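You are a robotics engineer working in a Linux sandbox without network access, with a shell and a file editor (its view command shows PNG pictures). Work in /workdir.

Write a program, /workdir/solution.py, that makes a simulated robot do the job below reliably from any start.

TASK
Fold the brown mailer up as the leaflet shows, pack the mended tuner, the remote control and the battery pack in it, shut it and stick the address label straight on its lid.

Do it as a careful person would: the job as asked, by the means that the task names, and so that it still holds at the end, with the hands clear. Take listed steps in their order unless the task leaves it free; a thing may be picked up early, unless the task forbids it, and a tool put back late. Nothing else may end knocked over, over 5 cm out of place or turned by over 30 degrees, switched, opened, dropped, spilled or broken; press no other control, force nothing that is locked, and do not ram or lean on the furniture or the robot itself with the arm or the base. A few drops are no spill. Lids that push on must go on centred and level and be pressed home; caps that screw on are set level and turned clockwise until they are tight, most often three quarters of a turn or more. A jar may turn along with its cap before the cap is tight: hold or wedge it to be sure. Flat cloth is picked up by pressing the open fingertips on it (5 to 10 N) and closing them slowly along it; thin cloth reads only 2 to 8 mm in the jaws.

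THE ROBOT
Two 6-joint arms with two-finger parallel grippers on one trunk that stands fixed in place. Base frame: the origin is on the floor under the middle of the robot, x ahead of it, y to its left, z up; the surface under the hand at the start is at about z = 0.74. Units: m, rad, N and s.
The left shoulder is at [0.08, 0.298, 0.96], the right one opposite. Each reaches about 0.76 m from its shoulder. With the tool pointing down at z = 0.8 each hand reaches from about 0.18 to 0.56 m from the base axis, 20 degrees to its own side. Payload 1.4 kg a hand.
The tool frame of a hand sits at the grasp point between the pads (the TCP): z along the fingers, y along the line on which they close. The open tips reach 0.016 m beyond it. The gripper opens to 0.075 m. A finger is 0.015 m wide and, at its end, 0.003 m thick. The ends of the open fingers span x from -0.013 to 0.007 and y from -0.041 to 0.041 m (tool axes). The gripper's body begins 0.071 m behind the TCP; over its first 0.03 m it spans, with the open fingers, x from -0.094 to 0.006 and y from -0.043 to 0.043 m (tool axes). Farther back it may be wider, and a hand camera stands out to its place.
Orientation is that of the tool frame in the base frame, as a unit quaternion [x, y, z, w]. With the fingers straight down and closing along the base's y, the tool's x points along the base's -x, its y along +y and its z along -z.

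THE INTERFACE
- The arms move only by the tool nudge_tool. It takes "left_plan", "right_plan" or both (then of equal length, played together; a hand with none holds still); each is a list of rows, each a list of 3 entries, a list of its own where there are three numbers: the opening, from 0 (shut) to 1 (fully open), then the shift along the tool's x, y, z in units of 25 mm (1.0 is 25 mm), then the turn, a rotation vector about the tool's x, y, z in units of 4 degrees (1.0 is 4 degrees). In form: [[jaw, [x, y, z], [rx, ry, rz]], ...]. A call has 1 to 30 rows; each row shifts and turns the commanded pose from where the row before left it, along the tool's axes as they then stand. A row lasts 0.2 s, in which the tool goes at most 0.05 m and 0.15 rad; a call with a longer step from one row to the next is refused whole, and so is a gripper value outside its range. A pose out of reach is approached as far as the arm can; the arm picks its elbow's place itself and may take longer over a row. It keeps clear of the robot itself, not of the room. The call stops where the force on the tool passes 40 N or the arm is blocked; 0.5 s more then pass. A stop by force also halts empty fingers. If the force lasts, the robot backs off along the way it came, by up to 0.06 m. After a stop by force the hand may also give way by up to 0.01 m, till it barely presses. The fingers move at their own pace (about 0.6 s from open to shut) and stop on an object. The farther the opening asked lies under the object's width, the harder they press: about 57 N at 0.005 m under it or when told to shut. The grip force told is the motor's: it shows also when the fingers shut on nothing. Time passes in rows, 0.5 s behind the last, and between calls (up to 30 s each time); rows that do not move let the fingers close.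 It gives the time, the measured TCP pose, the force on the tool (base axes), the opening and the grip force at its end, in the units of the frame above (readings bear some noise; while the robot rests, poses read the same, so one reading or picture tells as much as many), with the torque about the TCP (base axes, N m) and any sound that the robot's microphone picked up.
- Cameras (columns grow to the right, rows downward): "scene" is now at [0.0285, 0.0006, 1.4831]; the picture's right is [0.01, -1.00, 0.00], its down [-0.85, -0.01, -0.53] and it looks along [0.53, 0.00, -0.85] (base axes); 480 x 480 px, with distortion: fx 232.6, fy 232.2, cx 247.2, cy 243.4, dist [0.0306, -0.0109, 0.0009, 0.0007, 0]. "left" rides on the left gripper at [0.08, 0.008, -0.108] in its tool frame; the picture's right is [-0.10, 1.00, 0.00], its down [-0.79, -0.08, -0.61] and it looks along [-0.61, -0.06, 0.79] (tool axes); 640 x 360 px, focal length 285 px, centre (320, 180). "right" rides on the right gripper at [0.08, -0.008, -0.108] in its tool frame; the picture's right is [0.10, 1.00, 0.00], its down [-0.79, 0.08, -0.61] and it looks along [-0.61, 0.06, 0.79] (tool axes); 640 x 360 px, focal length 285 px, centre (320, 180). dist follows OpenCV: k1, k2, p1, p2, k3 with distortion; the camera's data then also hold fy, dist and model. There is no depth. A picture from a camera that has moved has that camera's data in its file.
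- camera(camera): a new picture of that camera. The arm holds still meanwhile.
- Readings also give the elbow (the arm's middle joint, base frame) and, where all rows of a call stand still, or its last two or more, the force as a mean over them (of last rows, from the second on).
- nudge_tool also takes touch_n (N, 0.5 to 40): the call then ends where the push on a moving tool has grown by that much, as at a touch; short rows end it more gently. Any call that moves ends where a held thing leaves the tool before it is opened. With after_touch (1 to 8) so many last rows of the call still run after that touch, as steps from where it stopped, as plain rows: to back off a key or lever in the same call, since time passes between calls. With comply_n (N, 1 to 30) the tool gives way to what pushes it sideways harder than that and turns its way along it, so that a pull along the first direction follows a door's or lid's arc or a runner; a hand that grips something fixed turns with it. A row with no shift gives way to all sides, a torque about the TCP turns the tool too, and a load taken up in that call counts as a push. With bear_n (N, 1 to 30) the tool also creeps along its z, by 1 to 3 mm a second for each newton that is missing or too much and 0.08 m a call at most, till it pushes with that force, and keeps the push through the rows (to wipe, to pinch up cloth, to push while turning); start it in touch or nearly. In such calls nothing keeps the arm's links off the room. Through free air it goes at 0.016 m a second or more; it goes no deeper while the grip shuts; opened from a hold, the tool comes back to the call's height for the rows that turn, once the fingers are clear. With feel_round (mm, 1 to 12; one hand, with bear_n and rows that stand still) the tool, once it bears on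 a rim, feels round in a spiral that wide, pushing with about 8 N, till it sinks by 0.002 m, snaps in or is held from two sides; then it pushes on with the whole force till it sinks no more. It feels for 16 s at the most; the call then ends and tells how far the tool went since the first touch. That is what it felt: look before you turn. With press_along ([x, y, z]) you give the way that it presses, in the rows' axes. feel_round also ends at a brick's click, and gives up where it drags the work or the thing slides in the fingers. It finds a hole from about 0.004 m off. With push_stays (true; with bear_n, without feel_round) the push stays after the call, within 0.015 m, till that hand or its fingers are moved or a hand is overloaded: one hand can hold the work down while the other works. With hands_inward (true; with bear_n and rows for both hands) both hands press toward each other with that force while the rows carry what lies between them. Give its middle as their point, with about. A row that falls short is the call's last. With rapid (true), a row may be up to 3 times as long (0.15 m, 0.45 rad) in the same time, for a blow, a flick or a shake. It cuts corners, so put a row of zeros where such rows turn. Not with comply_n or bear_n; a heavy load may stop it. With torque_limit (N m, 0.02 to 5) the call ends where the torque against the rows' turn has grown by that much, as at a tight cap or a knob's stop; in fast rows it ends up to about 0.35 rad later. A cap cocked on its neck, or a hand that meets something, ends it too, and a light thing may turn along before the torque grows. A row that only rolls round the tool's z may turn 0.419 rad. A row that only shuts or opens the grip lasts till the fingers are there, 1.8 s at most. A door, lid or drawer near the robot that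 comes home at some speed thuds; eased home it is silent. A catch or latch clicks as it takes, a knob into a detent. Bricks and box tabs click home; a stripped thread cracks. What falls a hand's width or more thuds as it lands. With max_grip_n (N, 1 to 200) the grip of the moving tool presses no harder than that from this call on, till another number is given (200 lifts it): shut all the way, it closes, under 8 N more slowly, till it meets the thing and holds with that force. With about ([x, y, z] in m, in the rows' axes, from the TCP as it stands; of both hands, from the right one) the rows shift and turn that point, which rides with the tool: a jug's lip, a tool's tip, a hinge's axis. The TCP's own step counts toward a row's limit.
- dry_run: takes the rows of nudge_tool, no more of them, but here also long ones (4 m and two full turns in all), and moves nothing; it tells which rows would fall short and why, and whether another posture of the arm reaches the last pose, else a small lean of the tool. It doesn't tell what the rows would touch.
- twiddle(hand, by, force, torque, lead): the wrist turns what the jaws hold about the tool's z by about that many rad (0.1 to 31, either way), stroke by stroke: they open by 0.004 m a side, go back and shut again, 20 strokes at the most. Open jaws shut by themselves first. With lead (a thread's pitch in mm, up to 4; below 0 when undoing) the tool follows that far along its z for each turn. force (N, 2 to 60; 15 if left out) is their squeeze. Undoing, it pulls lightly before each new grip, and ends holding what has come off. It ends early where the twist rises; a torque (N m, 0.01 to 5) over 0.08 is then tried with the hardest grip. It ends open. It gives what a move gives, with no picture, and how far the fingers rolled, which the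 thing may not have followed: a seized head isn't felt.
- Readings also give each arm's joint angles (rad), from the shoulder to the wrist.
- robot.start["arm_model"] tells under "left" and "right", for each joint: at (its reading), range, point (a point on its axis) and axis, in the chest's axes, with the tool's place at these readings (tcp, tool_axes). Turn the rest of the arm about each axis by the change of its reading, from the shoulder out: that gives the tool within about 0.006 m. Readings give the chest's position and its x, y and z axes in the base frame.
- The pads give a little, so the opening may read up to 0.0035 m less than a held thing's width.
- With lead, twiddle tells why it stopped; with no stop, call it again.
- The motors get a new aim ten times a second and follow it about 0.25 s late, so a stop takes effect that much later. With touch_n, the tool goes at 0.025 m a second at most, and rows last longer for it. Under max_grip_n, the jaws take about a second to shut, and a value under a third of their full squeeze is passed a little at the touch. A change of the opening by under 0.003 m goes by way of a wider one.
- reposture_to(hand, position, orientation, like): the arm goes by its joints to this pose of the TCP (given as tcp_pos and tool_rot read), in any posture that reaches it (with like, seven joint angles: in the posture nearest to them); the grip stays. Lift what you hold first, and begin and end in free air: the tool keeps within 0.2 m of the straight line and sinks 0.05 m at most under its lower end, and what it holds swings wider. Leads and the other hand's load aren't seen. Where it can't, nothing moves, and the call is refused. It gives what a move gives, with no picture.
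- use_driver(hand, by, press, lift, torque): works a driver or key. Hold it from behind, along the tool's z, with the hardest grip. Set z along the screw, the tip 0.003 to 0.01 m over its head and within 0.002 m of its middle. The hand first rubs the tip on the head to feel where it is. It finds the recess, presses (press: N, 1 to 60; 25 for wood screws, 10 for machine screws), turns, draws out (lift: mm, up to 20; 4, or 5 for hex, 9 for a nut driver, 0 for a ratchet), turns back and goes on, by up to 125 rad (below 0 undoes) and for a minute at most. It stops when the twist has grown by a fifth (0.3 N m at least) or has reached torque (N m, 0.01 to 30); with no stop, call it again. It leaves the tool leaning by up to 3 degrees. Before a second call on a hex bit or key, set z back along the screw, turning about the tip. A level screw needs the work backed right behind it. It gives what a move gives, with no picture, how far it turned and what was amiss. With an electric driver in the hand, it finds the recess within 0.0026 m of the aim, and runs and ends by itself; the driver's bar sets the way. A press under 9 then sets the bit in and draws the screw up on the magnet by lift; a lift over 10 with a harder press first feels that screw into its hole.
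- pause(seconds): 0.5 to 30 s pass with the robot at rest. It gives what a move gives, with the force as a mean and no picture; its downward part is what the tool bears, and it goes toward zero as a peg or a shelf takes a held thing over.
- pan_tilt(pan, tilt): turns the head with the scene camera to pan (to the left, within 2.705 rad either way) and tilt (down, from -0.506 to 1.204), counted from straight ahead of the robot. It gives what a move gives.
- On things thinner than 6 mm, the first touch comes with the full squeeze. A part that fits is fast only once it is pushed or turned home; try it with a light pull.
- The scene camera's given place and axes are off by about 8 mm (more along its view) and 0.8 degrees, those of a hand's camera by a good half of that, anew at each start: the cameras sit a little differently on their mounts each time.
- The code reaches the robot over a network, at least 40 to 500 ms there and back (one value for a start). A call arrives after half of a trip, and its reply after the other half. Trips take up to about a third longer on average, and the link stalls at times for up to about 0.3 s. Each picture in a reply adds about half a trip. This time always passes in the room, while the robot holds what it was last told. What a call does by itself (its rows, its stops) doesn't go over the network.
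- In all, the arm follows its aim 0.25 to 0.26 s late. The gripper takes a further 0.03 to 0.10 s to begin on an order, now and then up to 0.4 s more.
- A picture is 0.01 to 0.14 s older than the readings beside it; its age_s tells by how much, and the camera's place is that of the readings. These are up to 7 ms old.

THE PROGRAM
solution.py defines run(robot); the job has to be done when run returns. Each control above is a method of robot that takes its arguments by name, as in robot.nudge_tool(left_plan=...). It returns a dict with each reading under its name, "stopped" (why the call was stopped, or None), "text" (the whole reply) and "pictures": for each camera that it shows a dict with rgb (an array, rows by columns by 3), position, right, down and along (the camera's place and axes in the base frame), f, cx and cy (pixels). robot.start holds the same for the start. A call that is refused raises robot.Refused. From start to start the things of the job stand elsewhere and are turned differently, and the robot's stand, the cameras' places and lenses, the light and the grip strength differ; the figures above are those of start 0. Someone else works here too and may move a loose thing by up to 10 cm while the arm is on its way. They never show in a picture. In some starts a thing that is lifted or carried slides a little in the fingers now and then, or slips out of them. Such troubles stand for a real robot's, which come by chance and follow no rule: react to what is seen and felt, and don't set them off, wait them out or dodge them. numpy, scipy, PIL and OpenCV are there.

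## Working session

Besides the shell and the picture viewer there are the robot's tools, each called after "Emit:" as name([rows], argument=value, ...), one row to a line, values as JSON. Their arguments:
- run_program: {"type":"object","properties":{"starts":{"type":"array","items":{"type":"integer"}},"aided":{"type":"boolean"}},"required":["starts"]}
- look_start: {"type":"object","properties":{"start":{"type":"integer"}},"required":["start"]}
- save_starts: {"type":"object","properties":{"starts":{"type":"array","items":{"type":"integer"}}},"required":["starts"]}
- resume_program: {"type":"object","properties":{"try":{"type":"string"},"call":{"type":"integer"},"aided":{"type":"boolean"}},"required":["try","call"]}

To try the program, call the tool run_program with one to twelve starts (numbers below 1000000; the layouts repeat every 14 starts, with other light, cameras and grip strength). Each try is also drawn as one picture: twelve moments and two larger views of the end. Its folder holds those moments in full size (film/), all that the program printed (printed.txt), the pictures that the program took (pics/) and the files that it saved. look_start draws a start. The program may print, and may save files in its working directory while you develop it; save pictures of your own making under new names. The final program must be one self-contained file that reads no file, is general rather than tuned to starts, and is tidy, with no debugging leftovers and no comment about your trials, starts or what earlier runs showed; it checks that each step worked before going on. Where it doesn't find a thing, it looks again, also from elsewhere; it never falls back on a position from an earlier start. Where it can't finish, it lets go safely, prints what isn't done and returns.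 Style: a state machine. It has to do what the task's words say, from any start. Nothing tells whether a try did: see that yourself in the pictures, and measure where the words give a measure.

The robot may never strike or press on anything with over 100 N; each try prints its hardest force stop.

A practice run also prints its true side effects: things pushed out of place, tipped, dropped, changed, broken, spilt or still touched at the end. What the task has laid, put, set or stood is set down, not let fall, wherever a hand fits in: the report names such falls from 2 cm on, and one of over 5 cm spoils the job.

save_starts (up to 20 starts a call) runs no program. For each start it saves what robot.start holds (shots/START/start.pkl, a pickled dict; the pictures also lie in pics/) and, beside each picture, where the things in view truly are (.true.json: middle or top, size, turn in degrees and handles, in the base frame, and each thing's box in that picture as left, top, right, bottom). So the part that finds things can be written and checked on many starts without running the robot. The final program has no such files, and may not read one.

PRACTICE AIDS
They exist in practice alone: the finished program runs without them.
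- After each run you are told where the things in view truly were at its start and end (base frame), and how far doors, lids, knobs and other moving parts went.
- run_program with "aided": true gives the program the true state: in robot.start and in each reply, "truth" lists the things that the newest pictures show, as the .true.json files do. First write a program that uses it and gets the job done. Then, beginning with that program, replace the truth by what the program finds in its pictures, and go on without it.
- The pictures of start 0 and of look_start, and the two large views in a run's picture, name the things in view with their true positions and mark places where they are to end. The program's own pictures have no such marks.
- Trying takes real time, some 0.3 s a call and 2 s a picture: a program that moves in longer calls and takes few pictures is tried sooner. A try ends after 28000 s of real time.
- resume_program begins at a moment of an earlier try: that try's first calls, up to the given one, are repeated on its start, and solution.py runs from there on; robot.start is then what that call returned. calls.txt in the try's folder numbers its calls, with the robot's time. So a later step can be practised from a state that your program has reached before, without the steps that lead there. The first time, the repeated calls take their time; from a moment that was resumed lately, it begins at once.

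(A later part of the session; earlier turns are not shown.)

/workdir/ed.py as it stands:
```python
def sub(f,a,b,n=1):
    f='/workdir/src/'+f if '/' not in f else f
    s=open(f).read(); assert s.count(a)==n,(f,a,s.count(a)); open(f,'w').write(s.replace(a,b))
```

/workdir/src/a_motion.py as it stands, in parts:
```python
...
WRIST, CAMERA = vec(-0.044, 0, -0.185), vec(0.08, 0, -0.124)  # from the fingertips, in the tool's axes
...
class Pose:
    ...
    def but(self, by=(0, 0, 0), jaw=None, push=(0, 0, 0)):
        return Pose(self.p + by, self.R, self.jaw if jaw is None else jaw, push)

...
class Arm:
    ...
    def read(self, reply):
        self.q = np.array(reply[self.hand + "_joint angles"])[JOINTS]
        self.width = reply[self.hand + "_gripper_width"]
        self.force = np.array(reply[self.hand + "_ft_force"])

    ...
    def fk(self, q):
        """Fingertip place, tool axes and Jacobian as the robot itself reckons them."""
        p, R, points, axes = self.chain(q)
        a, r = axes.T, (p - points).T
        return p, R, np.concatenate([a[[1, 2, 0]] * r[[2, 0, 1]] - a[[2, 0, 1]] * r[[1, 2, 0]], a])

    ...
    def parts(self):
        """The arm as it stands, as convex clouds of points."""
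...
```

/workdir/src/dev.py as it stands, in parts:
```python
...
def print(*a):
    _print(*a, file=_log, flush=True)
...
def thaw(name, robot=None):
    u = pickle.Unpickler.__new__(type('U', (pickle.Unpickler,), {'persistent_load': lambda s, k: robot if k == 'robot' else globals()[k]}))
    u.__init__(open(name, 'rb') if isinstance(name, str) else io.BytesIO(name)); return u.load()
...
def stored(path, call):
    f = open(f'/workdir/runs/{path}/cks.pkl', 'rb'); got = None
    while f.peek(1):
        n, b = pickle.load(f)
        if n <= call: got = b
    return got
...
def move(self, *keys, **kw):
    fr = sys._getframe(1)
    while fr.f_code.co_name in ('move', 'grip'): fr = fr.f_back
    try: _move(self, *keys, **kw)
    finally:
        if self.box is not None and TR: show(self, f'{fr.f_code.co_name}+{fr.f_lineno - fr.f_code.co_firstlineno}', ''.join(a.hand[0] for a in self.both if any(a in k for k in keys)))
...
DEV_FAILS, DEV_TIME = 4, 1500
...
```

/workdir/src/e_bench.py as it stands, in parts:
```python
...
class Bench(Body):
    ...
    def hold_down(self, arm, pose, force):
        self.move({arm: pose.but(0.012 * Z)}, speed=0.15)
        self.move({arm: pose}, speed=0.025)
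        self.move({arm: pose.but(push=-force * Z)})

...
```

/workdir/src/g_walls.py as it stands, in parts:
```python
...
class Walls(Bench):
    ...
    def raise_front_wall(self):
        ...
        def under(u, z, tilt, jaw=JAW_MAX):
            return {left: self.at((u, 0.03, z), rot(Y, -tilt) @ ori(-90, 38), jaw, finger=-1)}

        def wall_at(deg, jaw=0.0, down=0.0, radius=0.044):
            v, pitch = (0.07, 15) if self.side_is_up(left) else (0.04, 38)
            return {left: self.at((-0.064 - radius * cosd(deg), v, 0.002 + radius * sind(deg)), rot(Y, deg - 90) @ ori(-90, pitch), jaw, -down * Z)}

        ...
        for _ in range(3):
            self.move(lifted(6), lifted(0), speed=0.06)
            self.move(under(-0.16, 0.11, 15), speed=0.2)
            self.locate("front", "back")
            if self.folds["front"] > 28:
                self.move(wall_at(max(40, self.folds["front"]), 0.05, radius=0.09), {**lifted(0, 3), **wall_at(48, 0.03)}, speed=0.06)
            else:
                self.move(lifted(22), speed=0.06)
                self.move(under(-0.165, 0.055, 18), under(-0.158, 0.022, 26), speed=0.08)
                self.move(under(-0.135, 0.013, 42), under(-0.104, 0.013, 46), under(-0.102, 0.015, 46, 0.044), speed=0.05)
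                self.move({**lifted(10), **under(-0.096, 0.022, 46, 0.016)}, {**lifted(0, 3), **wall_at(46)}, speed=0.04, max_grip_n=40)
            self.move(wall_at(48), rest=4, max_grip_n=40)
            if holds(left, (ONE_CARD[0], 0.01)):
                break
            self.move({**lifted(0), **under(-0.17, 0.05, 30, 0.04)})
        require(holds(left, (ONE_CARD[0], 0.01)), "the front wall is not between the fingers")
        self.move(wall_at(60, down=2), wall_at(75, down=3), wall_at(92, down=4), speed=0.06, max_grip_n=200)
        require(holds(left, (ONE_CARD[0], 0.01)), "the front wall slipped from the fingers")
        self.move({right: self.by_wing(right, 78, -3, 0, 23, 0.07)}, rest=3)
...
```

```bash
cd /workdir && cat src/dev.py && ls runs/110_start112 && cat lib.py | head -40
```

```text
# ---------------------------------------------------------------- development helpers
import pickle, time, io, traceback
_cks = open('cks.pkl', 'wb')
np.set_printoptions(precision=4, suppress=True, linewidth=220)
SHORT = {'front wall': 'F', 'back wall': 'B', 'lid': 'Lid', 'tuck flap': 'T', 'left front ear': 'lfe', 'right front ear': 'rfe', 'left back ear': 'lbe', 'right back ear': 'rbe',
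         'left outer wall': 'lo', 'left wall top': 'lt', 'left inner wall': 'li', 'right outer wall': 'ro', 'right wall top': 'rt', 'right inner wall': 'ri', 'left lid wing': 'lw', 'right lid wing': 'rw'}
TR = {}
FRESH = set(); SEEN = set()
_log = open('log.txt', 'w')
_print = print
def print(*a):
    _print(*a, file=_log, flush=True)
def note(r):
    FRESH.clear()
    for t in r.get('truth') or []:
        TR[t['name']] = t; FRESH.add(t['name']); SEEN.add(t['name'])
    extra = [l for l in r['text'].split('\n') if not l.startswith(('t:', 'left_', 'right_', 'chest', 'head', 'left joints', 'right joints', 'taken', 'stops so far'))]
    if extra: print('   !!', ' | '.join(extra)[:400])
_take = Body.take
def take(self, r):
    _take(self, r); note(r)
    for a in self.arms.values():
        if getattr(a, 'miss', 0) > 0.002: print('   !! miss', a.hand, round(a.miss * 1000), np.degrees(a.q_goal).round().astype(int)); a.miss = 0
    b = io.BytesIO(); keep = self.__dict__.pop('views', None); _P(b).dump((self, dict(TR), self.robot.n))
    if keep is not None: self.views = keep
    pickle.dump((self.robot.n, b.getvalue()), _cks); _cks.flush()
    if HALT and r['stopped'] and ('limit' in r['text'] or 'blocked' in r['text']): show(self, 'HALT'); raise SystemExit
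HALT = False
Body.take = take
def true_box():
    t = TR['brown mailer']
    return vec(*t['centre'][:2], 0.74), rot(Z, t['yaw'] + 90)
def show(b, tag='', who='lr'):
    t = TR['brown mailer']; o, R = b.box.o, b.box.R
    s = ' '.join(f"{v}={TR['brown mailer ' + k]['now']:.0f}" for k, v in SHORT.items() if 'brown mailer ' + k in FRESH and abs(TR['brown mailer ' + k]['now'] - SHOWN.get(k, 0)) > 1.2 and not SHOWN.update({k: TR['brown mailer ' + k]['now']}))
    f = lambda v: '(' + ','.join(f'{round(x * 1000)}' for x in v) + ')'
    print(f"#{b.robot.n} {tag}: {f(t['centre'][:2])}y{t['yaw'] + 90:.0f}{' t%d' % t['tilt'] if t['tilt'] else ''} {s} |", ' '.join(f"{a.hand[0]}e{f(R.T @ (a.now.p - a.goal.p))}F{f(R.T @ a.force / 1000)}" + (f'w{a.width * 1000:.1f}' if 0.0005 < a.width < 0.015 else '') for a in b.arms.values() if a.hand[0] in who))
SHOWN = {}
class Spy:
    def __init__(s, robot): s.r = robot; s.n = 0; s.start = robot.start; s.Refused = robot.Refused; note(robot.start)
    def __getattr__(s, k):
        def f(**kw):
            s.n += 1
            r = getattr(s.r, k)(**kw)
            if k == 'camera': note(r)
            return r
        return f
class _P(pickle.Pickler):
    def persistent_id(s, o):
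        if isinstance(o, Spy): return 'robot'
        if isinstance(o, type) and o.__module__ == Spy.__module__ and globals().get(o.__name__) is o: return o.__name__
def freeze(o, name):
    with open(name, 'wb') as f: _P(f).dump(o)
def thaw(name, robot=None):
    u = pickle.Unpickler.__new__(type('U', (pickle.Unpickler,), {'persistent_load': lambda s, k: robot if k == 'robot' else globals()[k]}))
    u.__init__(open(name, 'rb') if isinstance(name, str) else io.BytesIO(name)); return u.load()
def ck(j, name):
    freeze((j, dict(TR), j.robot.n), f'ck_{name}.pkl'); print(f'## checkpoint {name}: call {j.robot.n} t {j.reply["t"]}')
def stored(path, call):
    f = open(f'/workdir/runs/{path}/cks.pkl', 'rb'); got = None
    while f.peek(1):
        n, b = pickle.load(f)
        if n <= call: got = b
    return got
def resume(robot, path, call=None):
    spy = Spy(robot); fresh = dict(TR)
    j, tr, spy.n = thaw(stored(path, call) if call else '/workdir/runs/' + path + '.pkl', spy); TR.update(tr); TR.update(fresh)
    spy.n = call or spy.n
    if hasattr(type(robot), 'adopt'): robot.adopt(j)
    return j
def retrack(j):
    if hasattr(type(j.robot.r),'adopt'): return
    t=TR['brown mailer']
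    if not hasattr(j,'bias'): j.bias=(j.box.o[:2]-t['centre'][:2],j.box.yaw-t['yaw'])
    j.box=Frame([*(j.bias[0]+t['centre'][:2]),TABLE],j.bias[1]+t['yaw'])

import sys
_move = Body.move
def move(self, *keys, **kw):
    fr = sys._getframe(1)
    while fr.f_code.co_name in ('move', 'grip'): fr = fr.f_back
    try: _move(self, *keys, **kw)
    finally:
        if self.box is not None and TR: show(self, f'{fr.f_code.co_name}+{fr.f_lineno - fr.f_code.co_firstlineno}', ''.join(a.hand[0] for a in self.both if any(a in k for k in keys)))
Body.move = move
def mocked(j): return hasattr(type(j.robot.r), 'adopt')
def true_name(k):
    n, s = (k, 0) if isinstance(k, str) else k
    return 'brown mailer ' + {0: '', 1: 'left ', -1: 'right '}[s] + {'front': 'front wall', 'back': 'back wall', 'tuck': 'tuck flap', 'outer': 'outer wall', 'top': 'wall top', 'inner': 'inner wall', 'wing': 'lid wing'}.get(n, n)
_data = open('looks.pkl', 'wb')
_track, _match = track_mailer, Bench.match_mailer
def match_mailer(j, reach, guesses):
    global track_mailer
    if mocked(j): return []
    fr = sys._getframe(1)
    if fr.f_code.co_name == 'locate': fr = fr.f_back
    tag = f'{fr.f_code.co_name}+{fr.f_lineno - fr.f_code.co_firstlineno}'; SEEN.clear(); first = []
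    loose = tuple(k for k in reach if reach[k] > 6)
    def track_mailer(views, frame, folds, reach):
        t0 = time.process_time(); B, f, q = _track(views, frame, folds, reach); t0 = time.process_time() - t0
        if not first:
            first.append(1); views = [copy(v) for v in views]
            for v in views: v.rgb = cv2.imencode('.jpg', v.rgb, [cv2.IMWRITE_JPEG_QUALITY, 97])[1]; v.robot = v.raw = None
            b = io.BytesIO(); _P(b).dump((j, views, loose, {k: TR[k] for k in SEEN})); pickle.dump((j.robot.n, tag, b.getvalue()), _data); _data.flush()
        s = ''
        if 'brown mailer' in SEEN:
            t = TR['brown mailer']; T = Frame([*(t['centre'][:2] + j.bias[0]), TABLE], t['yaw'] + j.bias[1])
            s = 'err(%.0f,%.0f,%.1f) ' % (*T.into(B.o)[:2] * 1e3, B.yaw - T.yaw)
        tf = {k: TR[true_name(k)]['now'] for k in f if true_name(k) in SEEN}
        print(f'   LOOK#{j.robot.n} {tag} q{q:.2f} {t0:.1f}s mv(%.0f,%.0f,%.0f)' % (*frame.into(B.o)[:2] * 1e3, B.yaw - frame.yaw), s + ' '.join(f"{SHORT[true_name(k)[13:]]}={f[k]:.0f}" + (f'/{tf[k]:.0f}' if k in tf else '') for k in f if k in loose and k in reach or k in ('back', 'lid', 'tuck', *WINGS) and abs(f[k] - tf.get(k, folds[k])) > 4))
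        return B, f, q
    return _match(j, reach, guesses)
Bench.match_mailer = match_mailer
_places = Job.choose_places
def choose_places(j):
    _places(j); print('PLAN', j.flat_place.o[:2].round(3), [np.degrees(a.offset).round(1) for a in j.both if not mocked(j)])
    if TR: t = TR['brown mailer']; j.bias = (j.box.o[:2] - t['centre'][:2], j.box.yaw - t['yaw']); print('bias', j.bias)
Job.choose_places = choose_places
_parking = Job.plan_parking
def plan_parking(j, thing, *zones):
    t0 = time.process_time(); f = j.goods[thing]
    r = _parking(j, thing, *zones)
    if not r: print('PLAN fails', thing.name, f.o, f.yaw, f'{time.process_time() - t0:.0f}s'); return
    print('PLAN', thing.name, f.o[:2].round(2), round(wrap(f.yaw, 180)), r[0], '->', r[1].o[:2].round(2), round(r[1].yaw), f'{time.process_time() - t0:.0f}s'); return r
Job.plan_parking = plan_parking
_find = find_thing
def find_thing(view, thing, near, *a):
    F, m = _find(view, thing, near, *a); t = TR.get(thing.name) if thing.name in FRESH else None
    print(f'   FIND {thing.name[:6]} {getattr(getattr(view, "arm", 0), "hand", "scene")} m{m:.2f}', (F.o[:2] * 1e3).round(), f'{F.yaw:.1f}',
          'err(%.0f,%.0f,%.1f) z%.3f t%d' % (*(F.o[:2] - t['centre'][:2]) * 1e3, wrap(F.yaw - t['yaw'], 90), t['centre'][2], t['tilt']) if t else '')
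    return F, m
COUNT = {}
def machine(j, state, until=()):
    global holds, STATE
    if mocked(j):
        holds = lambda *a: True
        globals()['require'] = lambda *a: None
        Body.clicks = property(lambda s: s.robot.n, lambda s, v: None)
    while state not in (*until, 'done'):
        print(f'## {state} call {j.robot.n} t {j.reply["t"]:.0f}', time.strftime('%H:%M:%S'))
        STATE = state; state = j.step(state)
        if state in ('release', 'give_up'):
            print('## FAILED', STATE); j.look(); j.look(j.left); j.look(j.right)
        if state == 'release' and (j.failures.total() > DEV_FAILS or j.reply['t'] > DEV_TIME) or j.reply['t'] > DEV_TIME + 350 and STATE != 'give_up' and state != 'done': state = 'give_up'
    print(f'## {state} call {j.robot.n} t {j.reply["t"]:.0f}', time.strftime('%H:%M:%S'), dict(j.failures), list(j.left_undone()))
DEV_FAILS, DEV_TIME = 4, 1500
Job.gains = dict.fromkeys((*HANDS, "scene"), np.ones(3))
def pick(robot, *points):
    for path, call in points:
        TR.clear(); j = resume(robot, path, call)
        if abs(j.reply['t'] - robot.start['t']) < 0.3: return j
    raise SystemExit('no checkpoint at %f' % robot.start['t'])
calls.txt
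cks.pkl
film
film.png
log.txt
looks.pkl
pics
printed.txt
solution.py
"""offline access to the program's code: from lib import *"""
import os,sys
os.makedirs('/tmp/lib',exist_ok=True); _d=os.getcwd(); os.chdir('/tmp/lib')
import glob as _g
_src=''.join(open(os.environ.get('TRACK',f) if f.endswith('d_track.py') else f).read() for f in sorted(_g.glob('/workdir/src/[a-z]_*.py'))+['/workdir/src/dev.py'])
for _a in os.environ.get('SUBS','').split(';;'):
    if _a: _x,_y=_a.split('=>'); assert _x in _src,_x; _src=_src.replace(_x,_y)
exec(compile(_src,'src','exec')); os.chdir(_d); print=_print
def save(img,name='/workdir/v/a.png'):
    if os.path.exists(name): os.remove(name)
    cv2.imwrite(name,np.ascontiguousarray(img[...,::-1]) if img.ndim==3 else img)
def grid(ims,cols):
    h=max(i.shape[0] for i in ims);w=max(i.shape[1] for i in ims);rows=-(-len(ims)//cols)
    o=np.zeros((rows*h,cols*w,3),np.uint8)
    for k,i in enumerate(ims):
        if i.ndim==2:i=np.dstack([i]*3)
        o[k//cols*h:k//cols*h+i.shape[0],k%cols*w:k%cols*w+i.shape[1]]=i
    return o
import json
def shot(n):
    st=pickle.load(open(f'/workdir/shots/{n}/start.pkl','rb'));T={}
    for c in ['scene','left','right']:
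        for t in json.load(open(f'/workdir/shots/{n}/pics/000_{c}.true.json'))['things']: T[t['name']]=t
    t=T['brown mailer'];return st,T,Frame([*t['centre'][:2],0.74],t['yaw']+90)
def topview(v,B,us,vs,step,z=0.0):
    u,w=np.meshgrid(np.arange(us[1],us[0],-step),np.arange(vs[1],vs[0],-step),indexing='ij')
    return v.warp(B.out(np.stack([u,w,np.full_like(u,z)],-1))).copy()
def looks(run):
    f=open(f'/workdir/runs/{run}/looks.pkl','rb')
    while f.peek(1): yield pickle.load(f)
```

```bash
cd /workdir && cat > ckq.py <<'E'
import sys
from lib import *
run=sys.argv[1]
for c in map(int,sys.argv[2:]):
    j,tr,n=thaw(stored(run,c))
    print('#',n,j.reply['t'],j.reply['stopped'])
    for a in j.both:
        J=a.fk(a.q)[2]
        p=a.now
        print('  ',a.hand,'q',np.degrees(a.q).round(),'goal',np.degrees(a.q_goal).round(),'tip',p.p.round(3),'wrist',(p.p+p.R@WRIST).round(3),'cam',(p.p+p.R@CAMERA).round(3),'F',a.force,'sv',np.linalg.svd(J)[1][-1].round(3), 'off',np.degrees(a.offset).round(1))
E
python3 ckq.py 110_start112 154 155 156 159 161; python3 ckq.py 110_start118 101 102 103 105; grep -n "force stop\|hardest" runs/109_start112/printed.txt runs/110_start112/printed.txt
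```

```text
# 154 266.1 None
   left q [ 34.   4. 132.  16.  59. -67.] goal [ 33.   4. 131.  16.  59. -67.] tip [0.322 0.058 0.856] wrist [0.297 0.145 1.023] cam [0.342 0.197 0.903] F [ 1.9 -1.7 -1.5] sv 0.144 off [ 0.2 -0.3  1.  -0.8  0.8 -0.3]
   right q [ 14.  50.  41.  73.  46. -46.] goal [ 14.  50.  42.  72.  47. -46.] tip [ 0.518 -0.075  0.962] wrist [ 0.52  -0.181  1.12 ] cam [ 0.48  -0.214  0.992] F [-1.4  0.4  0.9] sv 0.047 off [ 0.3  0.   0.3 -4.1  0.8  1. ]
# 155 268.2 None
   left q [ 31.  19. 146. -19.  58. -75.] goal [ 31.  19. 145. -19.  59. -74.] tip [0.336 0.066 0.776] wrist [0.288 0.164 0.932] cam [0.357 0.206 0.82 ] F [ 1.1 -0.1  2.5] sv 0.127 off [ 0.2 -0.3  1.  -0.8  0.8 -0.3]
   right q [ 14.  50.  41.  72.  47. -46.] goal [ 14.  50.  42.  72.  47. -46.] tip [ 0.519 -0.075  0.962] wrist [ 0.52  -0.181  1.12 ] cam [ 0.481 -0.214  0.992] F [ 0.8 -1.3  0.9] sv 0.047 off [ 0.3  0.   0.3 -4.1  0.8  1. ]
# 156 270.3 stopped in row 7 (left hand): the force on the tool passed its limit at 40 N (the readings are from after the stop); the commanded pose is now the measured one
   left q [ 32.  27. 155. -50.  61. -77.] goal [ 32.  33. 152. -57.  63. -78.] tip [0.353 0.064 0.775] wrist [0.267 0.174 0.904] cam [0.363 0.207 0.81 ] F [-3.3  2.3  3.7] sv 0.11 off [ 0.2 -0.3  1.  -0.8  0.8 -0.3]
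   right q [ 14.  50.  41.  72.  47. -46.] goal [ 14.  50.  42.  72.  47. -46.] tip [ 0.52  -0.075  0.962] wrist [ 0.521 -0.18   1.12 ] cam [ 0.482 -0.214  0.992] F [-0.1  0.2 -0.8] sv 0.047 off [ 0.3  0.   0.3 -4.1  0.8  1. ]
# 159 274.0 stopped in row 6 (left hand): the force on the tool passed its limit at 40 N (the readings are from after the stop); the commanded pose is now the measured one
   left q [ 31.  28. 154. -51.  60. -77.] goal [ 32.  33. 152. -57.  63. -78.] tip [0.357 0.061 0.775] wrist [0.272 0.175 0.901] cam [0.369 0.205 0.808] F [-1.1  2.2  4.4] sv 0.111 off [ 0.2 -0.3  1.  -0.8  0.8 -0.3]
   right q [ 14.  50.  41.  72.  47. -46.] goal [ 14.  50.  42.  72.  47. -46.] tip [ 0.52  -0.074  0.963] wrist [ 0.521 -0.18   1.121] cam [ 0.482 -0.214  0.992] F [-1.4  0.9 -1.2] sv 0.047 off [ 0.3  0.   0.3 -4.1  0.8  1. ]
# 161 275.9 None
   left q [ 31.  28. 154. -51.  60. -77.] goal [ 32.  33. 152. -57.  63. -78.] tip [0.357 0.061 0.775] wrist [0.272 0.175 0.901] cam [0.369 0.204 0.808] F [-0.7 -0.4  0. ] sv 0.111 off [ 0.2 -0.3  1.  -0.8  0.8 -0.3]
   right q [ 14.  50.  41.  72.  47. -46.] goal [ 14.  50.  42.  72.  47. -46.] tip [ 0.52  -0.075  0.962] wrist [ 0.521 -0.18   1.12 ] cam [ 0.482 -0.214  0.992] F [-0.7  0.  -0.6] sv 0.047 off [ 0.3  0.   0.3 -4.1  0.8  1. ]
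# 98 196.2 None
   left q [ 5. 46. 76. 39. 85.  4.] goal [ 5. 46. 76. 39. 84.  4.] tip [0.543 0.24  0.807] wrist [0.528 0.272 0.994] cam [0.429 0.255 0.899] F [-5.7 -0.6  0.4] sv 0.104 off [ 0.1  0.2  0.4 -1.2 -2.3  4. ]
   right q [36. 74. 31. 48. 84. -7.] goal [37. 72. 34. 46. 84. -6.] tip [0.532 0.085 0.794] wrist [0.488 0.039 0.974] cam [ 0.438 -0.011  0.855] F [0.9 1.2 0.8] sv 0.031 off [ 0.4 -0.4  0.4 -4.9  1.5 -0.5]
# 102 200.5 stopped in row 4 (right hand): the force on the tool passed its limit at 40 N (the readings are from after the stop); the commanded pose is now the measured one
   left q [ 5. 46. 76. 39. 85.  4.] goal [ 5. 46. 76. 39. 84.  4.] tip [0.543 0.239 0.807] wrist [0.528 0.271 0.994] cam [0.429 0.254 0.899] F [-0.1 -0.8 -0.3] sv 0.104 off [ 0.1  0.2  0.4 -1.2 -2.3  4. ]
   right q [37. 74. 41. 39. 84. -6.] goal [37. 75. 37. 40. 84. -6.] tip [0.528 0.08  0.751] wrist [0.485 0.036 0.931] cam [ 0.434 -0.015  0.813] F [-4.7 -3.5  0.2] sv 0.048 off [ 0.4 -0.4  0.4 -4.9  1.5 -0.5]
# 103 201.6 None
   left q [ 5. 46. 76. 39. 85.  4.] goal [ 5. 46. 76. 39. 84.  4.] tip [0.543 0.238 0.807] wrist [0.528 0.271 0.994] cam [0.429 0.254 0.899] F [-0.7 -0.2  0.6] sv 0.104 off [ 0.1  0.2  0.4 -1.2 -2.3  4. ]
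   right q [37. 74. 41. 39. 84. -6.] goal [37. 75. 37. 40. 84. -6.] tip [0.527 0.08  0.75 ] wrist [0.485 0.036 0.93 ] cam [ 0.433 -0.015  0.813] F [-5.6 -4.4  0.4] sv 0.048 off [ 0.4 -0.4  0.4 -4.9  1.5 -0.5]
# 105 204.2 None
   left q [ 5. 46. 76. 39. 85.  4.] goal [ 5. 46. 76. 39. 84.  4.] tip [0.543 0.24  0.807] wrist [0.528 0.272 0.994] cam [0.429 0.255 0.899] F [ 0.  -0.1 -0.2] sv 0.104 off [ 0.1  0.2  0.4 -1.2 -2.3  4. ]
   right q [37. 74. 40. 39. 84. -6.] goal [37. 75. 37. 40. 84. -6.] tip [0.529 0.082 0.749] wrist [0.485 0.038 0.929] cam [ 0.434 -0.013  0.812] F [-7.1 -6.1  2. ] sv 0.045 off [ 0.4 -0.4  0.4 -4.9  1.5 -0.5]
```

```bash
cd /workdir && cat > ck2.py <<'E'
import sys
from lib import *
run=sys.argv[1]
for c in map(int,sys.argv[2:]):
    j,tr,n=thaw(stored(run,c))
    print('#',n,j.reply['t'])
    for k,t in tr.items():
        if 'brown mailer ' not in k: print('   ',k,t.get('centre') or t.get('top'),t.get('size'),t.get('yaw'))
    for a in j.both:
        print(a.hand,[ (i,p[p[:,2].argmin()].round(3).tolist()) for i,p in enumerate(a.parts()) if p[:,2].min()<0.83])
E
python3 ck2.py 110_start112 159; cat cp.py; python3 cp.py 110_start112:162,163,164
```

```text
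# 159 274.0
    brown mailer [0.455, 0.021, 0.805] [0.206, 0.128, 0.003] -103.0
    mended tuner [0.776, 0.331, 0.749] [0.099, 0.054, 0.018] -32.0
    remote control [0.377, 0.381, 0.748] [0.04, 0.132, 0.016] -113.0
    battery pack [0.499, 0.409, 0.748] [0.054, 0.026, 0.016] 104.0
    address label [0.394, -0.341, 0.815] [0.1, 0.1, 0.0] -92.0
    label feeder [0.427, -0.342, 0.777] [0.12, 0.118, 0.075] -92.0
    folded grey t-shirt [0.475, 0.616, 0.749] [0.286, 0.372, 0.02] -91.0
left [(0, [0.387, 0.057, 0.796]), (2, [0.333, 0.073, 0.745]), (3, [0.265, 0.074, 0.796]), (4, [0.303, 0.133, 0.78]), (6, [0.37, 0.204, 0.793]), (7, [0.372, 0.205, 0.78])]
right []
"""cp.py RUNDIR:call[,call] ... : the pictures taken by these calls"""
import sys,glob,os,cv2,numpy as np
from lib import save,grid
ims=[]
for a in sys.argv[1:]:
    run,cs=a.split(':')
    calls=[int(l.split()[0]) for l in open(f'runs/{run}/calls.txt') if l.split()[-1]=='camera']
    P=[f for f in glob.glob(f'runs/{run}/pics/*.png') if not os.path.basename(f).startswith('000')]
    P.sort(key=lambda f:int(os.path.basename(f).split('_')[0]))
    for c in cs.split(','):
        f=P[calls.index(int(c))]; im=cv2.imread(f)[...,::-1]
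        im=cv2.resize(im[130:265,120:360],None,fx=8/3,fy=8/3,interpolation=cv2.INTER_CUBIC) if 'scene' in f else im[::-1,::-1]
        im=np.clip(255*(im/255.)**0.7,0,255).astype(np.uint8).copy(); cv2.putText(im,f'{run[4:]} {c}',(5,20),0,0.7,(255,0,0),2); ims.append(im)
save(grid(ims,2))Traceback (most recent call last):
  File "/workdir/cp.py", line 11, in <module>
    f=P[calls.index(int(c))]; im=cv2.imread(f)[...,::-1]
        ~~~~~~~~~~~^^^^^^^^
ValueError: 162 is not in list
```

View /workdir/v/a.png

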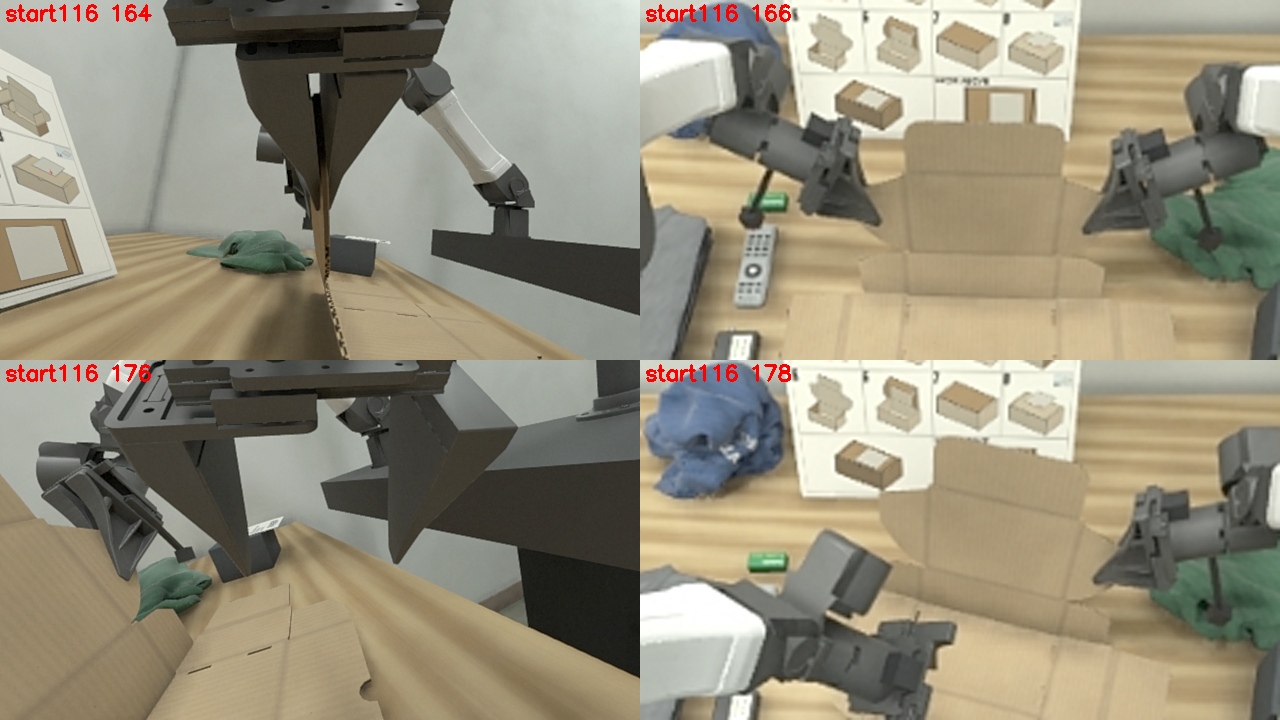

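```bash
cd /workdir && sed -n 150,170p runs/110_start112/calls.txt; python3 cp.py 110_start112:$(awk '$1>161 && $1<168 && $NF=="camera"{printf "%s%s",s,$1; s=","}' runs/110_start112/calls.txt)
```

```text
150 261.5 s pause
151 261.7 s camera
152 262.0 s camera
153 262.4 s camera
154 266.1 s nudge_tool
155 268.2 s nudge_tool
156 270.3 s nudge_tool
157 271.3 s reposture_to
158 272.2 s reposture_to
159 274.0 s nudge_tool
160 274.9 s reposture_to
161 275.9 s reposture_to
162 277.1 s pause
163 277.3 s camera
164 277.7 s camera
165 278.0 s camera
166 279.1 s reposture_to
167 280.0 s reposture_to
168 281.8 s nudge_tool
169 285.4 s nudge_tool
170 291.4 s nudge_tool
```

View /workdir/v/a.png

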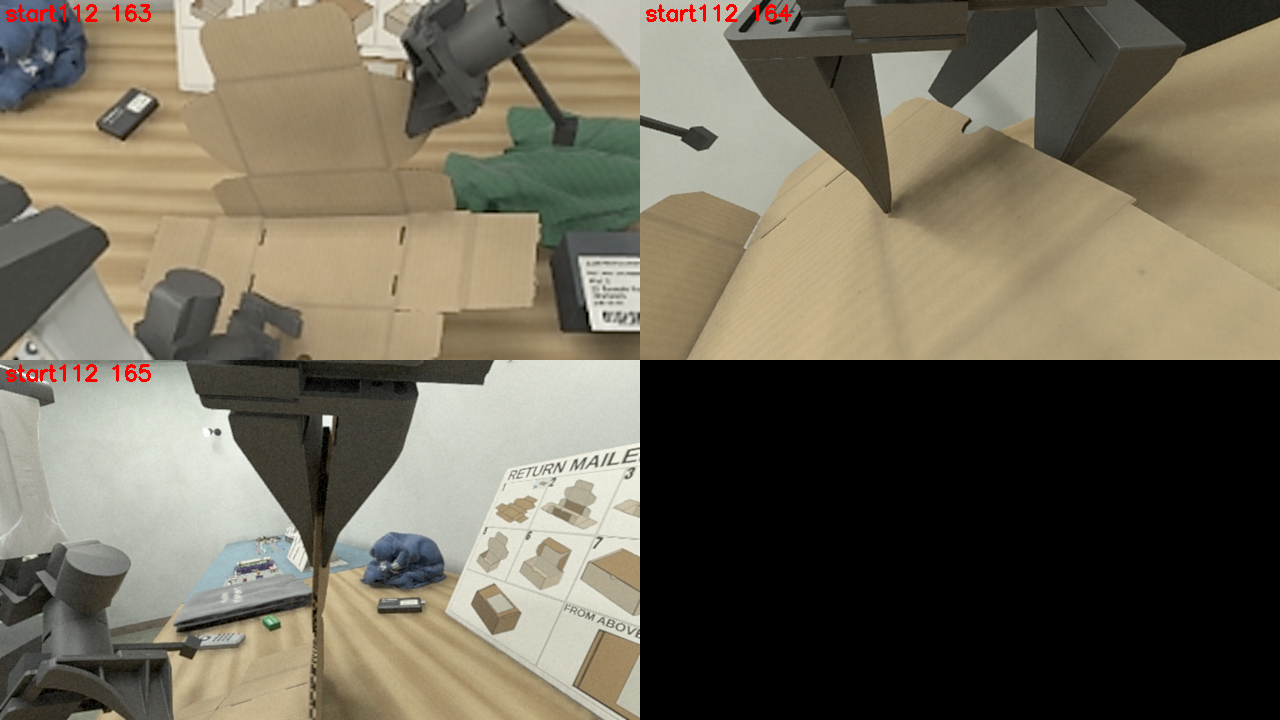

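```bash
cd /workdir && cat fwall.py; cat > gap.py <<'E'
import sys,glob,re
from lib import *
for run in sys.argv[1:]:
  for d in sorted(glob.glob(f'runs/{run}_*')):
    L=open(d+'/log.txt').read()
    for m in re.finditer(r'#(\d+) raise_front_wall\+25',L):
        j,tr,n=thaw(stored(d[5:],int(m[1])))
        t=tr['brown mailer']; w=tr.get('brown mailer front wall')
        print(d[5:],n,t['centre'],t['tilt'],w and {k:w[k] for k in w if k not in('name','box')}, 'low',min(p[:,2].min() for p in j.left.parts()).round(3))
E
python3 gap.py 110; python3 fwall.py 110 26 27 28 33
```

```text
from lib import *
import glob
for d in sorted(glob.glob(f'runs/{sys.argv[1]}*')):
    run=os.path.basename(d); L=open(d+'/log.txt').read(); out=[]
    for tag in sys.argv[2:]:
        m=re.search(r'#(\d+) raise_front_wall\+%s:'%tag,L)
        if not m: continue
        j,T,n=thaw(stored(run,int(m[1]))); t=T['brown mailer']; w=T['brown mailer front wall']; b=np.r_[j.bias[0],0]
        B=Frame([*(t['centre'][:2]+b[:2]),TABLE],t['yaw']+j.bias[1]); P=j.left.now
        f=lambda p:'(%d,%d,%d)'%tuple(np.round(B.into(p)*1e3))
        tip=B.into(P.p); zh=t['centre'][2]-TABLE-tip[1]*sind(t['tilt'])
        out.append(f"+{tag} z{(t['centre'][2]-TABLE)*1e3:.0f} t{t['tilt']} W{f(w['centre']+b)}F{w['now']:.0f} tip{f(P.p)}j{j.left.width*1e3:.0f} r{np.hypot(tip[0]+0.064,tip[2]-zh)*1e3:.0f}")
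    print(run[4:],' | '.join(out))
110_start112 155 [0.454, 0.021, 0.804] 20 {'centre': [0.357, 0.039, 0.789], 'moves': 'turns', 'axis': [0.23, 0.93, -0.31], 'pivot': [0.392, 0.033, 0.795], 'now': 0.2, 'shut_open': [90.0, 0.0]} low 0.755
110_start112 202 [0.425, -0.001, 0.808] 22 {'centre': [0.325, -0.005, 0.8], 'moves': 'turns', 'axis': [-0.01, 0.93, -0.37], 'pivot': [0.361, -0.003, 0.804], 'now': -2.9, 'shut_open': [90.0, 0.0]} low 0.761
110_start116 170 [0.455, 0.02, 0.803] 19 {'centre': [0.357, 0.041, 0.792], 'moves': 'turns', 'axis': [0.23, 0.92, -0.31], 'pivot': [0.392, 0.033, 0.796], 'now': 0.3, 'shut_open': [90.0, 0.0]} low 0.755
110_start118 162 [0.468, 0.134, 0.798] 18 {'centre': [0.371, 0.159, 0.789], 'moves': 'turns', 'axis': [0.26, 0.91, -0.3], 'pivot': [0.406, 0.15, 0.793], 'now': -2.4, 'shut_open': [90.0, 0.0]} low 0.755
110_start119 163 [0.446, 0.009, 0.803] 19 {'centre': [0.348, 0.03, 0.793], 'moves': 'turns', 'axis': [0.24, 0.92, -0.31], 'pivot': [0.383, 0.022, 0.797], 'now': 0.2, 'shut_open': [90.0, 0.0]} low 0.756
110_start120 225 [0.458, 0.006, 0.804] 19 {'centre': [0.36, 0.027, 0.794], 'moves': 'turns', 'axis': [0.23, 0.92, -0.31], 'pivot': [0.395, 0.019, 0.797], 'now': 0.3, 'shut_open': [90.0, 0.0]} low 0.753
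110_start121 150 [0.446, 0.135, 0.802] 20 {'centre': [0.348, 0.153, 0.793], 'moves': 'turns', 'axis': [0.19, 0.92, -0.33], 'pivot': [0.383, 0.147, 0.797], 'now': -2.1, 'shut_open': [90.0, 0.0]} low 0.757
110_start80 177 [0.454, 0.074, 0.803] 20 {'centre': [0.356, 0.095, 0.793], 'moves': 'turns', 'axis': [0.23, 0.92, -0.33], 'pivot': [0.391, 0.088, 0.797], 'now': -1.5, 'shut_open': [90.0, 0.0]} low 0.757
110_start83 160 [0.453, 0.074, 0.801] 19 {'centre': [0.355, 0.094, 0.795], 'moves': 'turns', 'axis': [0.21, 0.92, -0.33], 'pivot': [0.391, 0.086, 0.797], 'now': -0.8, 'shut_open': [90.0, 0.0]} low 0.756
start112 +26 z65 t19 W(-100,-3,53)F0 tip(-103,16,35)j73 r46 | +27 z12 t9 W(-89,1,46)F33 tip(-77,30,41)j2 r36 | +28 z12 t9 W(-89,1,47)F34 tip(-76,30,41)j2 r36 | +33 z8 t5 W(-63,1,50)F86 tip(-63,29,34)j2 r29
start116 +26 z61 t19 W(-100,1,60)F9 tip(-95,12,41)j44 r35 | +27 z16 t13 W(-90,1,53)F28 tip(-84,15,47)j2 r40 | +28 z15 t12 W(-90,1,53)F31 tip(-83,16,46)j2 r39 | +33 z6 t3 W(-64,1,46)F88 tip(-65,16,36)j2 r30
start118 +26 z52 t17 W(-100,-1,47)F-2 tip(-105,-2,39)j44 r43 | +27 z11 t9 W(-91,1,43)F30 tip(-96,4,48)j3 r50 | +28 z12 t9 W(-90,0,46)F31 tip(-96,4,50)j3 r50 | +33 z1 t0 W(-66,0,38)F86 tip(-69,5,42)j3 r41
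start119 +26 z61 t19 W(-101,0,61)F6 tip(-91,12,41)j47 r32 | +27 z16 t13 W(-90,-2,53)F28 tip(-80,16,46)j2 r37 | +28 z15 t12 W(-90,-2,52)F31 tip(-79,16,46)j2 r37 | +33 z5 t3 W(-64,-1,44)F88 tip(-62,17,33)j2 r29
start120 +26 z62 t19 W(-100,0,61)F7 tip(-92,16,38)j46 r34 | +27 z14 t11 W(-90,0,51)F29 tip(-84,21,45)j2 r40 | +28 z14 t11 W(-90,0,51)F32 tip(-83,22,46)j2 r40 | +33 z3 t1 W(-64,0,41)F89 tip(-63,22,34)j2 r31
start121 +26 z59 t19 W(-100,-1,58)F6 tip(-97,12,41)j42 r36 | +27 z13 t9 W(-91,-2,47)F32 tip(-90,14,48)j2 r45 | +28 z13 t9 W(-89,-1,48)F33 tip(-88,15,49)j2 r45 | +33 z2 t0 W(-65,-1,38)F89 tip(-64,16,39)j2 r37
start80 +26 z61 t20 W(-100,2,62)F8 tip(-93,15,43)j45 r32 | +27 z16 t12 W(-90,1,53)F28 tip(-80,16,46)j2 r38 | +28 z15 t12 W(-89,1,53)F31 tip(-79,17,46)j2 r38 | +33 z8 t5 W(-63,1,50)F85 tip(-64,16,36)j2 r29
start83 +26 z60 t19 W(-100,1,63)F10 tip(-89,14,39)j45 r30 | +27 z18 t15 W(-89,-1,58)F26 tip(-76,16,47)j2 r35 | +28 z17 t14 W(-89,0,58)F29 tip(-76,17,46)j2 r35 | +33 z8 t6 W(-63,0,51)F86 tip(-61,17,35)j2 r29
```

```bash
cd /workdir && python3 - <<'E'
from ed import sub
sub('g_walls.py','under(-0.158, 0.022, 26), speed','under(-0.16, 0.026, 26), speed')
sub('g_walls.py','under(-0.135, 0.013, 42), under(-0.104, 0.013, 46), under(-0.102, 0.015, 46, 0.044)','under(-0.137, 0.02, 42), under(-0.105, 0.019, 46), under(-0.104, 0.019, 46, 0.044)')
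sub('g_walls.py','under(-0.096, 0.022, 46, 0.016)','under(-0.098, 0.025, 46, 0.016)')
sub('g_walls.py','down=0.0, radius=0.044','down=0.0, radius=0.041')
sub('e_bench.py','self.move({arm: pose.but(0.012 * Z)}, speed=0.15)','self.move({arm: pose.but(0.018 * Z)}, speed=0.1)')
sub('dev.py','DEV_FAILS, DEV_TIME = 4, 1500','DEV_FAILS, DEV_TIME = 5, 1650')
E
cat src/h_sides.py
```

```text
# ---------------------------------------------------------------- the ears and the side walls

THREE_CARDS = (0.007, 0.0115)
EAR_GAP = 0.0095  # an opening in which two ears can slide
EAR_PUSH = {  # where an ear is pushed, and the fingers' lean and pitch by the ear's angle
    "front": (-0.104, {-10: (46, 24), 60: (56, 22), 120: (62, 12), 165: (66, 3)}),
    "back": (0.095, {-10: (46, 15), 30: (56, 15), 90: (63, 20), 135: (67, 26), 165: (67, 31)})}


def sideways(s, lean, pitch):
    """Fingers pitched forward and leaned so that they point in from the side s."""
    return rot(X, -s * lean) @ ori(0, pitch)


def rolled(s, outer, over):
    """The folds of a side whose top and inner wall together have come over by an angle."""
    return {("outer", s): outer, ("top", s): min(over, 95), ("inner", s): max(over - 95, 0)}


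class Sides(Walls):
    @property
    def rolling_hand(self):
        """The hand whose side is the next to be finished, if any."""
        return next((arm for arm in self.both if ("outer", arm.side) not in self.fast), None)

    def beside(self, arm, u, v, z, lean, pitch, jaw=0.0, push=(0, 0, 0)):
        return {arm: self.at((u, arm.side * v, z), sideways(arm.side, lean, pitch), jaw, push)}

    def astride(self, arm, jaw=0.0, down=0.0, lean=0.0, up=0.0, u=-0.038, pitch=38):
        """The fingers deep on both sides of the hand's own side of the mailer, the palm's edge on its top."""
        s, R = arm.side, ori(0, pitch)
        tip = vec(u, -s * 0.003, 0.069) + R @ vec(-0.006, 0, 0.077 - up)
        return {arm: self.at(s * 0.103 * Y + rot(X, -s * lean) @ tip, rot(X, -s * 1.15 * lean) @ R, jaw, -down * Z)}

    def by_wall(self, arm, jaw=0.0, down=0.0, lean=0.0, up=0.0):
        """A pinch on the middle of the hand's own finished side wall."""
        s = arm.side
        return {arm: self.at(vec(0.01, s * 0.104, up) + rot(X, -s * lean) @ vec(0, -s * 0.0045, 0.028), rot(X, -s * 1.1 * lean) @ ori(0, 38), jaw, -down * Z)}

    def on_ear(self, arm, wall, deg, load=1.0, radius=0.041):
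        s, (u, leans) = arm.side, EAR_PUSH[wall]
        turn, shift = placement((wall + " ear", s), {wall: self.folds[wall], (wall + " ear", s): deg})
        R = sideways(s, *[np.interp(deg, list(leans), column) for column in zip(*leans.values())])
        return {arm: self.at(turn @ vec(u, s * (0.1005 + radius), -0.005) + shift, R, 0.0, load * crease_moment(deg, 0.067) / radius * turn[:, 2])}

    def fold_ear(self, arm, wall, to=174):
        """An ear is folded in; it springs back by about half."""
        ear, rest = (wall + " ear", arm.side), 0.53 * (to - 8)
        for _ in range(2):
            now = self.folds[ear]
            if now > rest - 10:
                return
            self.move(self.beside(arm, 0.0, 0.18, 0.07, 50, 15), self.on_ear(arm, wall, now - 15, 0, 0.08), self.on_ear(arm, wall, now - 30, 0, 0.075), speed=0.15)
            self.locate("back")
            self.move(self.on_ear(arm, wall, now - 30, 0))
            self.move(*[self.on_ear(arm, wall, deg) for deg in np.linspace(now, to, 9)], speed=0.07)
            self.move(*[self.on_ear(arm, wall, deg, load) for deg, load in zip(np.linspace(to, rest - 35, 6), (0.8, 0.6, 0.3, 0, 0, 0))])
            self.folds[ear] = rest
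            self.locate(ear)
        require(self.folds[ear] > rest - 18, "an ear does not stay folded")

    def hold_right_ears(self):
        """The right hand folds its ears in and takes both between its fingers, which holds the two walls up."""
        left, right = self.both
        self.fold_ear(right, "front")
        self.fold_ear(right, "back", 130)
        self.move(self.beside(right, -0.005, 0.17, 0.08, 45, 25), self.beside(right, -0.01, 0.13, 0.105, 10, 35, 0.07), self.beside(right, -0.01, 0.112, 0.105, 0, 38, 0.07))
        self.locate("back")
        self.move(self.beside(right, 0.03, 0.11, 0.036, 0, 50, 0.07), speed=0.08)
        self.move(self.beside(right, 0.032, 0.1, 0.032, 0, 50, EAR_GAP), rest=3, speed=0.012)
        self.move(self.astride(right, EAR_GAP, pitch=52), self.astride(right, EAR_GAP, 6, pitch=54), speed=0.025)
        self.move({left: left.goal.but(jaw=0.04)}, rest=4, max_grip_n=200)
        self.move({left: left.goal.but(self.box.R @ vec(0, 0.03, 0.06))})
        return "square_back_wall"

    def square_back_wall(self):
        """The left hand pulls the wall upright by the lid's wing, the right one clamps its ears, and the lid is bent back out of the sides' way."""
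        left, right = self.both

        def round_wing(back, jaw, out=0.0, wing=20, u=0.192):
            return {left: self.by_wing(left, back, self.folds["lid"], wing, 18, jaw, out=out, u=u)}

        def push_lid_back(by, u):
            self.move({left: left.goal.but(by * self.box.R[:, 0])}, speed=0.06)
            self.move(round_wing(89, 0.06, 0.012, u=u), round_wing(89, 0.06, 0.055, u=u),
                      {left: self.at((0.0, 0.19, 0.15 if self.side_is_up(left) else 0.11), ori(-70, 50, -30))}, speed=0.15)
            self.locate("back")

        self.move({left: self.at((-0.02, 0.17, 0.14), ori(-70, 45), 0.06)}, round_wing(self.folds["back"], 0.06, 0.055), speed=0.15)
        self.locate("front", "back")
        require(self.folds["front"] > 78, "the front wall fell back")
        self.move(round_wing(self.folds["back"], 0.06, 0.045), round_wing(self.folds["back"], 0.06, wing=12), speed=0.08)
        self.move(round_wing(84, 0.006, wing=0), {**round_wing(92, 0.006, wing=0), **self.astride(right, EAR_GAP, 8)}, speed=0.04, rest=2)
        self.folds["back"] = 89
        self.locate("back")
        if self.folds["back"] < 86.5:
            self.move({left: left.goal.but(-min(0.012, 0.12 * cosd(self.folds["back"])) * self.box.R[:, 0])}, speed=0.04)
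        self.grip([right], 0.0)
        require(holds(right, ONE_CARD), "the ears are not between the fingers")
        self.move({**self.astride(right, down=9), **round_wing(89, 0.06, 0.012)}, rest=3)
        push_lid_back(0.055, 0.192)
        for by in (0.06, 0.075):
            if self.folds["back"] + self.folds["lid"] > 88:
                self.move(round_wing(89, 0.06, 0.055, u=0.222), speed=0.15)
                self.move(round_wing(89, 0.06, 0.008, u=0.222), speed=0.08)
                push_lid_back(by, 0.222)
        if self.box.o[0] - 0.0035 * self.box.yaw < 0.412:  # the left arm would be cramped
            self.slide([right], self.side_place, 3)
            self.locate()
        self.bear_on(right, 9)
        self.match_mailer({"front": 45, "back": 12}, [self.folds])
        require(min(self.folds["front"], self.folds["back"]) > 80, "the ears do not hold the walls up")
        return "raise_side"

    def raise_side(self):
        """With the ears in, the holding hand tips the mailer so that the other one gets under the side, and raises it."""
        arm = self.rolling_hand
        s = arm.side

        def hold(lean):
            return self.astride(self.right, down=9, lean=lean) if arm is self.left else self.by_wall(self.left, down=4 if lean else 12, lean=lean)

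        def on_outer(deg, lean, radius, load=1.0):
            turn, shift = placement(("outer", s), {("outer", s): deg})
            return {arm: self.at(turn @ vec(-0.01, s * (0.103 + radius), -0.004) + shift, sideways(s, lean, 22), 0.0, load * 0.14 / radius * turn[:, 2])}

        if self.side_is_up(arm):
            self.move(self.beside(arm, 0.02, 0.26, 0.15, 35, 20), self.beside(arm, 0.0, 0.24, 0.06, 60, 22), on_outer(28, 65, 0.075, 0))
            self.move(on_outer(55, 70, 0.06, 0), speed=0.06)
            self.folds["outer", s] = 54
            return "roll_side"
        self.fold_ear(arm, "front")
        self.fold_ear(arm, "back")
        self.move(self.beside(arm, 0.0, 0.18, 0.085, 45, 20))
        for lean in (14, 17):
            self.move(self.beside(arm, 0.03, 0.268, 0.1, 28, 20))
            self.locate()
            self.move(hold(lean), speed=0.05)
            self.move(self.beside(arm, 0.03, 0.268, 0.05, 28, 20), self.beside(arm, 0.02, 0.225, 0.048, 40, 22), speed=0.06)
            self.move({**hold(10), **self.beside(arm, 0.0, 0.185, 0.042, 58, 22)}, {**hold(0), **on_outer(42, 68, 0.065)}, speed=0.05)
            self.folds["outer", s] = 38
            self.locate(("outer", s))
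            if self.side_is_up(arm):
                break
            self.move(self.beside(arm, 0.03, 0.268, 0.06, 40, 20))
        require(self.side_is_up(arm), "the finger did not get under the side")
        self.move(on_outer(58, 68, 0.06), on_outer(75, 70, 0.056), on_outer(88, 70, 0.056), speed=0.05)
        require(np.linalg.norm(arm.now.p - arm.goal.p) < 0.03, "the side does not come up")
        self.move(on_outer(55, 70, 0.06, 0), speed=0.06)
        self.folds["outer", s] = 54
        return "roll_side"

    def roll_side(self):
        """One finger leads the inner wall over and down; the other one backs the outer wall, and the two close on them."""
        arm, self.clicks = self.rolling_hand, 0
        s = arm.side

        def lead(outer, over, radius, lean, force):
            turn, shift = placement(("inner", s), rolled(s, outer, over))
            return {arm: self.at(turn @ vec(-0.016, s * (0.1833 + radius), -0.002) + shift, sideways(s, lean, 24), 0.06, force * turn[:, 2], -s)}

        def span(over, below, radius):
            inside = folded(("inner", s), rolled(s, 90, over), (-0.01, s * (0.1833 + radius), -CARD / 2))
            outside = folded(("outer", s), rolled(s, 90, over), (-0.01, s * (0.1766 - below), 0))
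            gap = outside - inside
            lean = np.degrees(np.arctan2(-gap[2], s * gap[1]))
            return {arm: self.at((inside + outside) / 2, sideways(s, lean, 22), np.linalg.norm(gap), -2 * Z)}

        self.move(lead(52, 0, 0.035, 72, 0), speed=0.06, rest=2)
        self.locate(("outer", s))
        self.move(lead(70, 0, 0.036, 72, 1), lead(90, 0, 0.036, 72, 2), lead(90, 35, 0.038, 68, 3), lead(90, 70, 0.042, 45, 3), speed=0.05)
        self.folds.update({("outer", s): 90, ("top", s): 60, ("inner", s): max(12, self.folds["inner", s])})
        self.locate(("top", s))
        self.move(span(95, 0.022, 0.045), span(120, 0.026, 0.048), speed=0.04, max_grip_n=40)
        self.move(span(150, 0.035, 0.048), span(180, 0.045, 0.045), speed=0.04)
        self.grip([arm], 0.0, 40)
        require(holds(arm, THREE_CARDS), "the inner wall did not come down against the ears")
        self.folds.update({("top", s): 90, ("inner", s): 90})
        return "latch_side"

    def retake_side(self):
        self.take_wall(self.rolling_hand)
        return "latch_side"

    def latch_side(self):
        """The palm presses the rolled side down till its tabs click into the floor, at last with the other hand off, so that the walls can settle."""
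        arm = self.rolling_hand

        def clicks_under(force):
            self.move(self.astride(arm, 0.013, force, u=-0.028), speed=0.04)
            self.grip([arm], 0.0, 40)
            self.grip([arm], 0.013, rest=4)
            return self.clicks >= 2

        self.grip([arm], 0.011)
        self.locate()
        self.move(self.astride(arm, 0.011, up=0.02, u=-0.028), speed=0.05)
        self.move(self.astride(arm, 0.011, u=-0.028), self.astride(arm, 0.011, 6, u=-0.028), speed=0.025)
        latched = any(clicks_under(force) for force in (11, 14))
        self.leave_wall(self.other(arm))
        require(latched or any(clicks_under(force) for force in (14, 17, 20, 22, 22)), "the side's tabs did not click home")
        clicks_under(19)
        self.move(self.astride(arm, 0.013, u=-0.028, up=0.004), speed=0.05)
        self.leave_wall(arm)
        return "finish_side"

    def finish_side(self):
        arm = self.rolling_hand
        self.fast |= {"front": 85} | {(name, arm.side): 90 for name in ("front ear", "back ear", "outer", "top", "inner")}
        return "change_sides" if arm is self.left else "turn_tray"

    def change_sides(self):
        """The left hand holds the mailer by its finished side."""
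        left = self.left
        self.take_wall(left)
        self.move(self.by_wall(left, up=0.002))
        self.slide([left], self.second_place)
        self.move(self.by_wall(left, down=12))
        self.locate(("front ear", -1), ("back ear", -1))
        return "raise_side"

    def take_wall(self, arm):
        def above(share):
            return {arm: self.by_wall(arm, 0.045)[arm].but(share * self.box.R @ vec(-0.02, 0, 0.075))}

        self.move(above(1), speed=0.18)
        self.locate()
        self.move(above(0.8), self.by_wall(arm, 0.03), speed=0.08)
        self.grip([arm], 0.0)
        require(holds(arm, THREE_CARDS), "the side wall is not between the fingers")

    def leave_wall(self, arm):
        self.let_go([arm], 0.04)
        self.move({arm: arm.goal.but(self.box.R @ vec(-0.025, 0, 0.085))}, speed=0.08)
```

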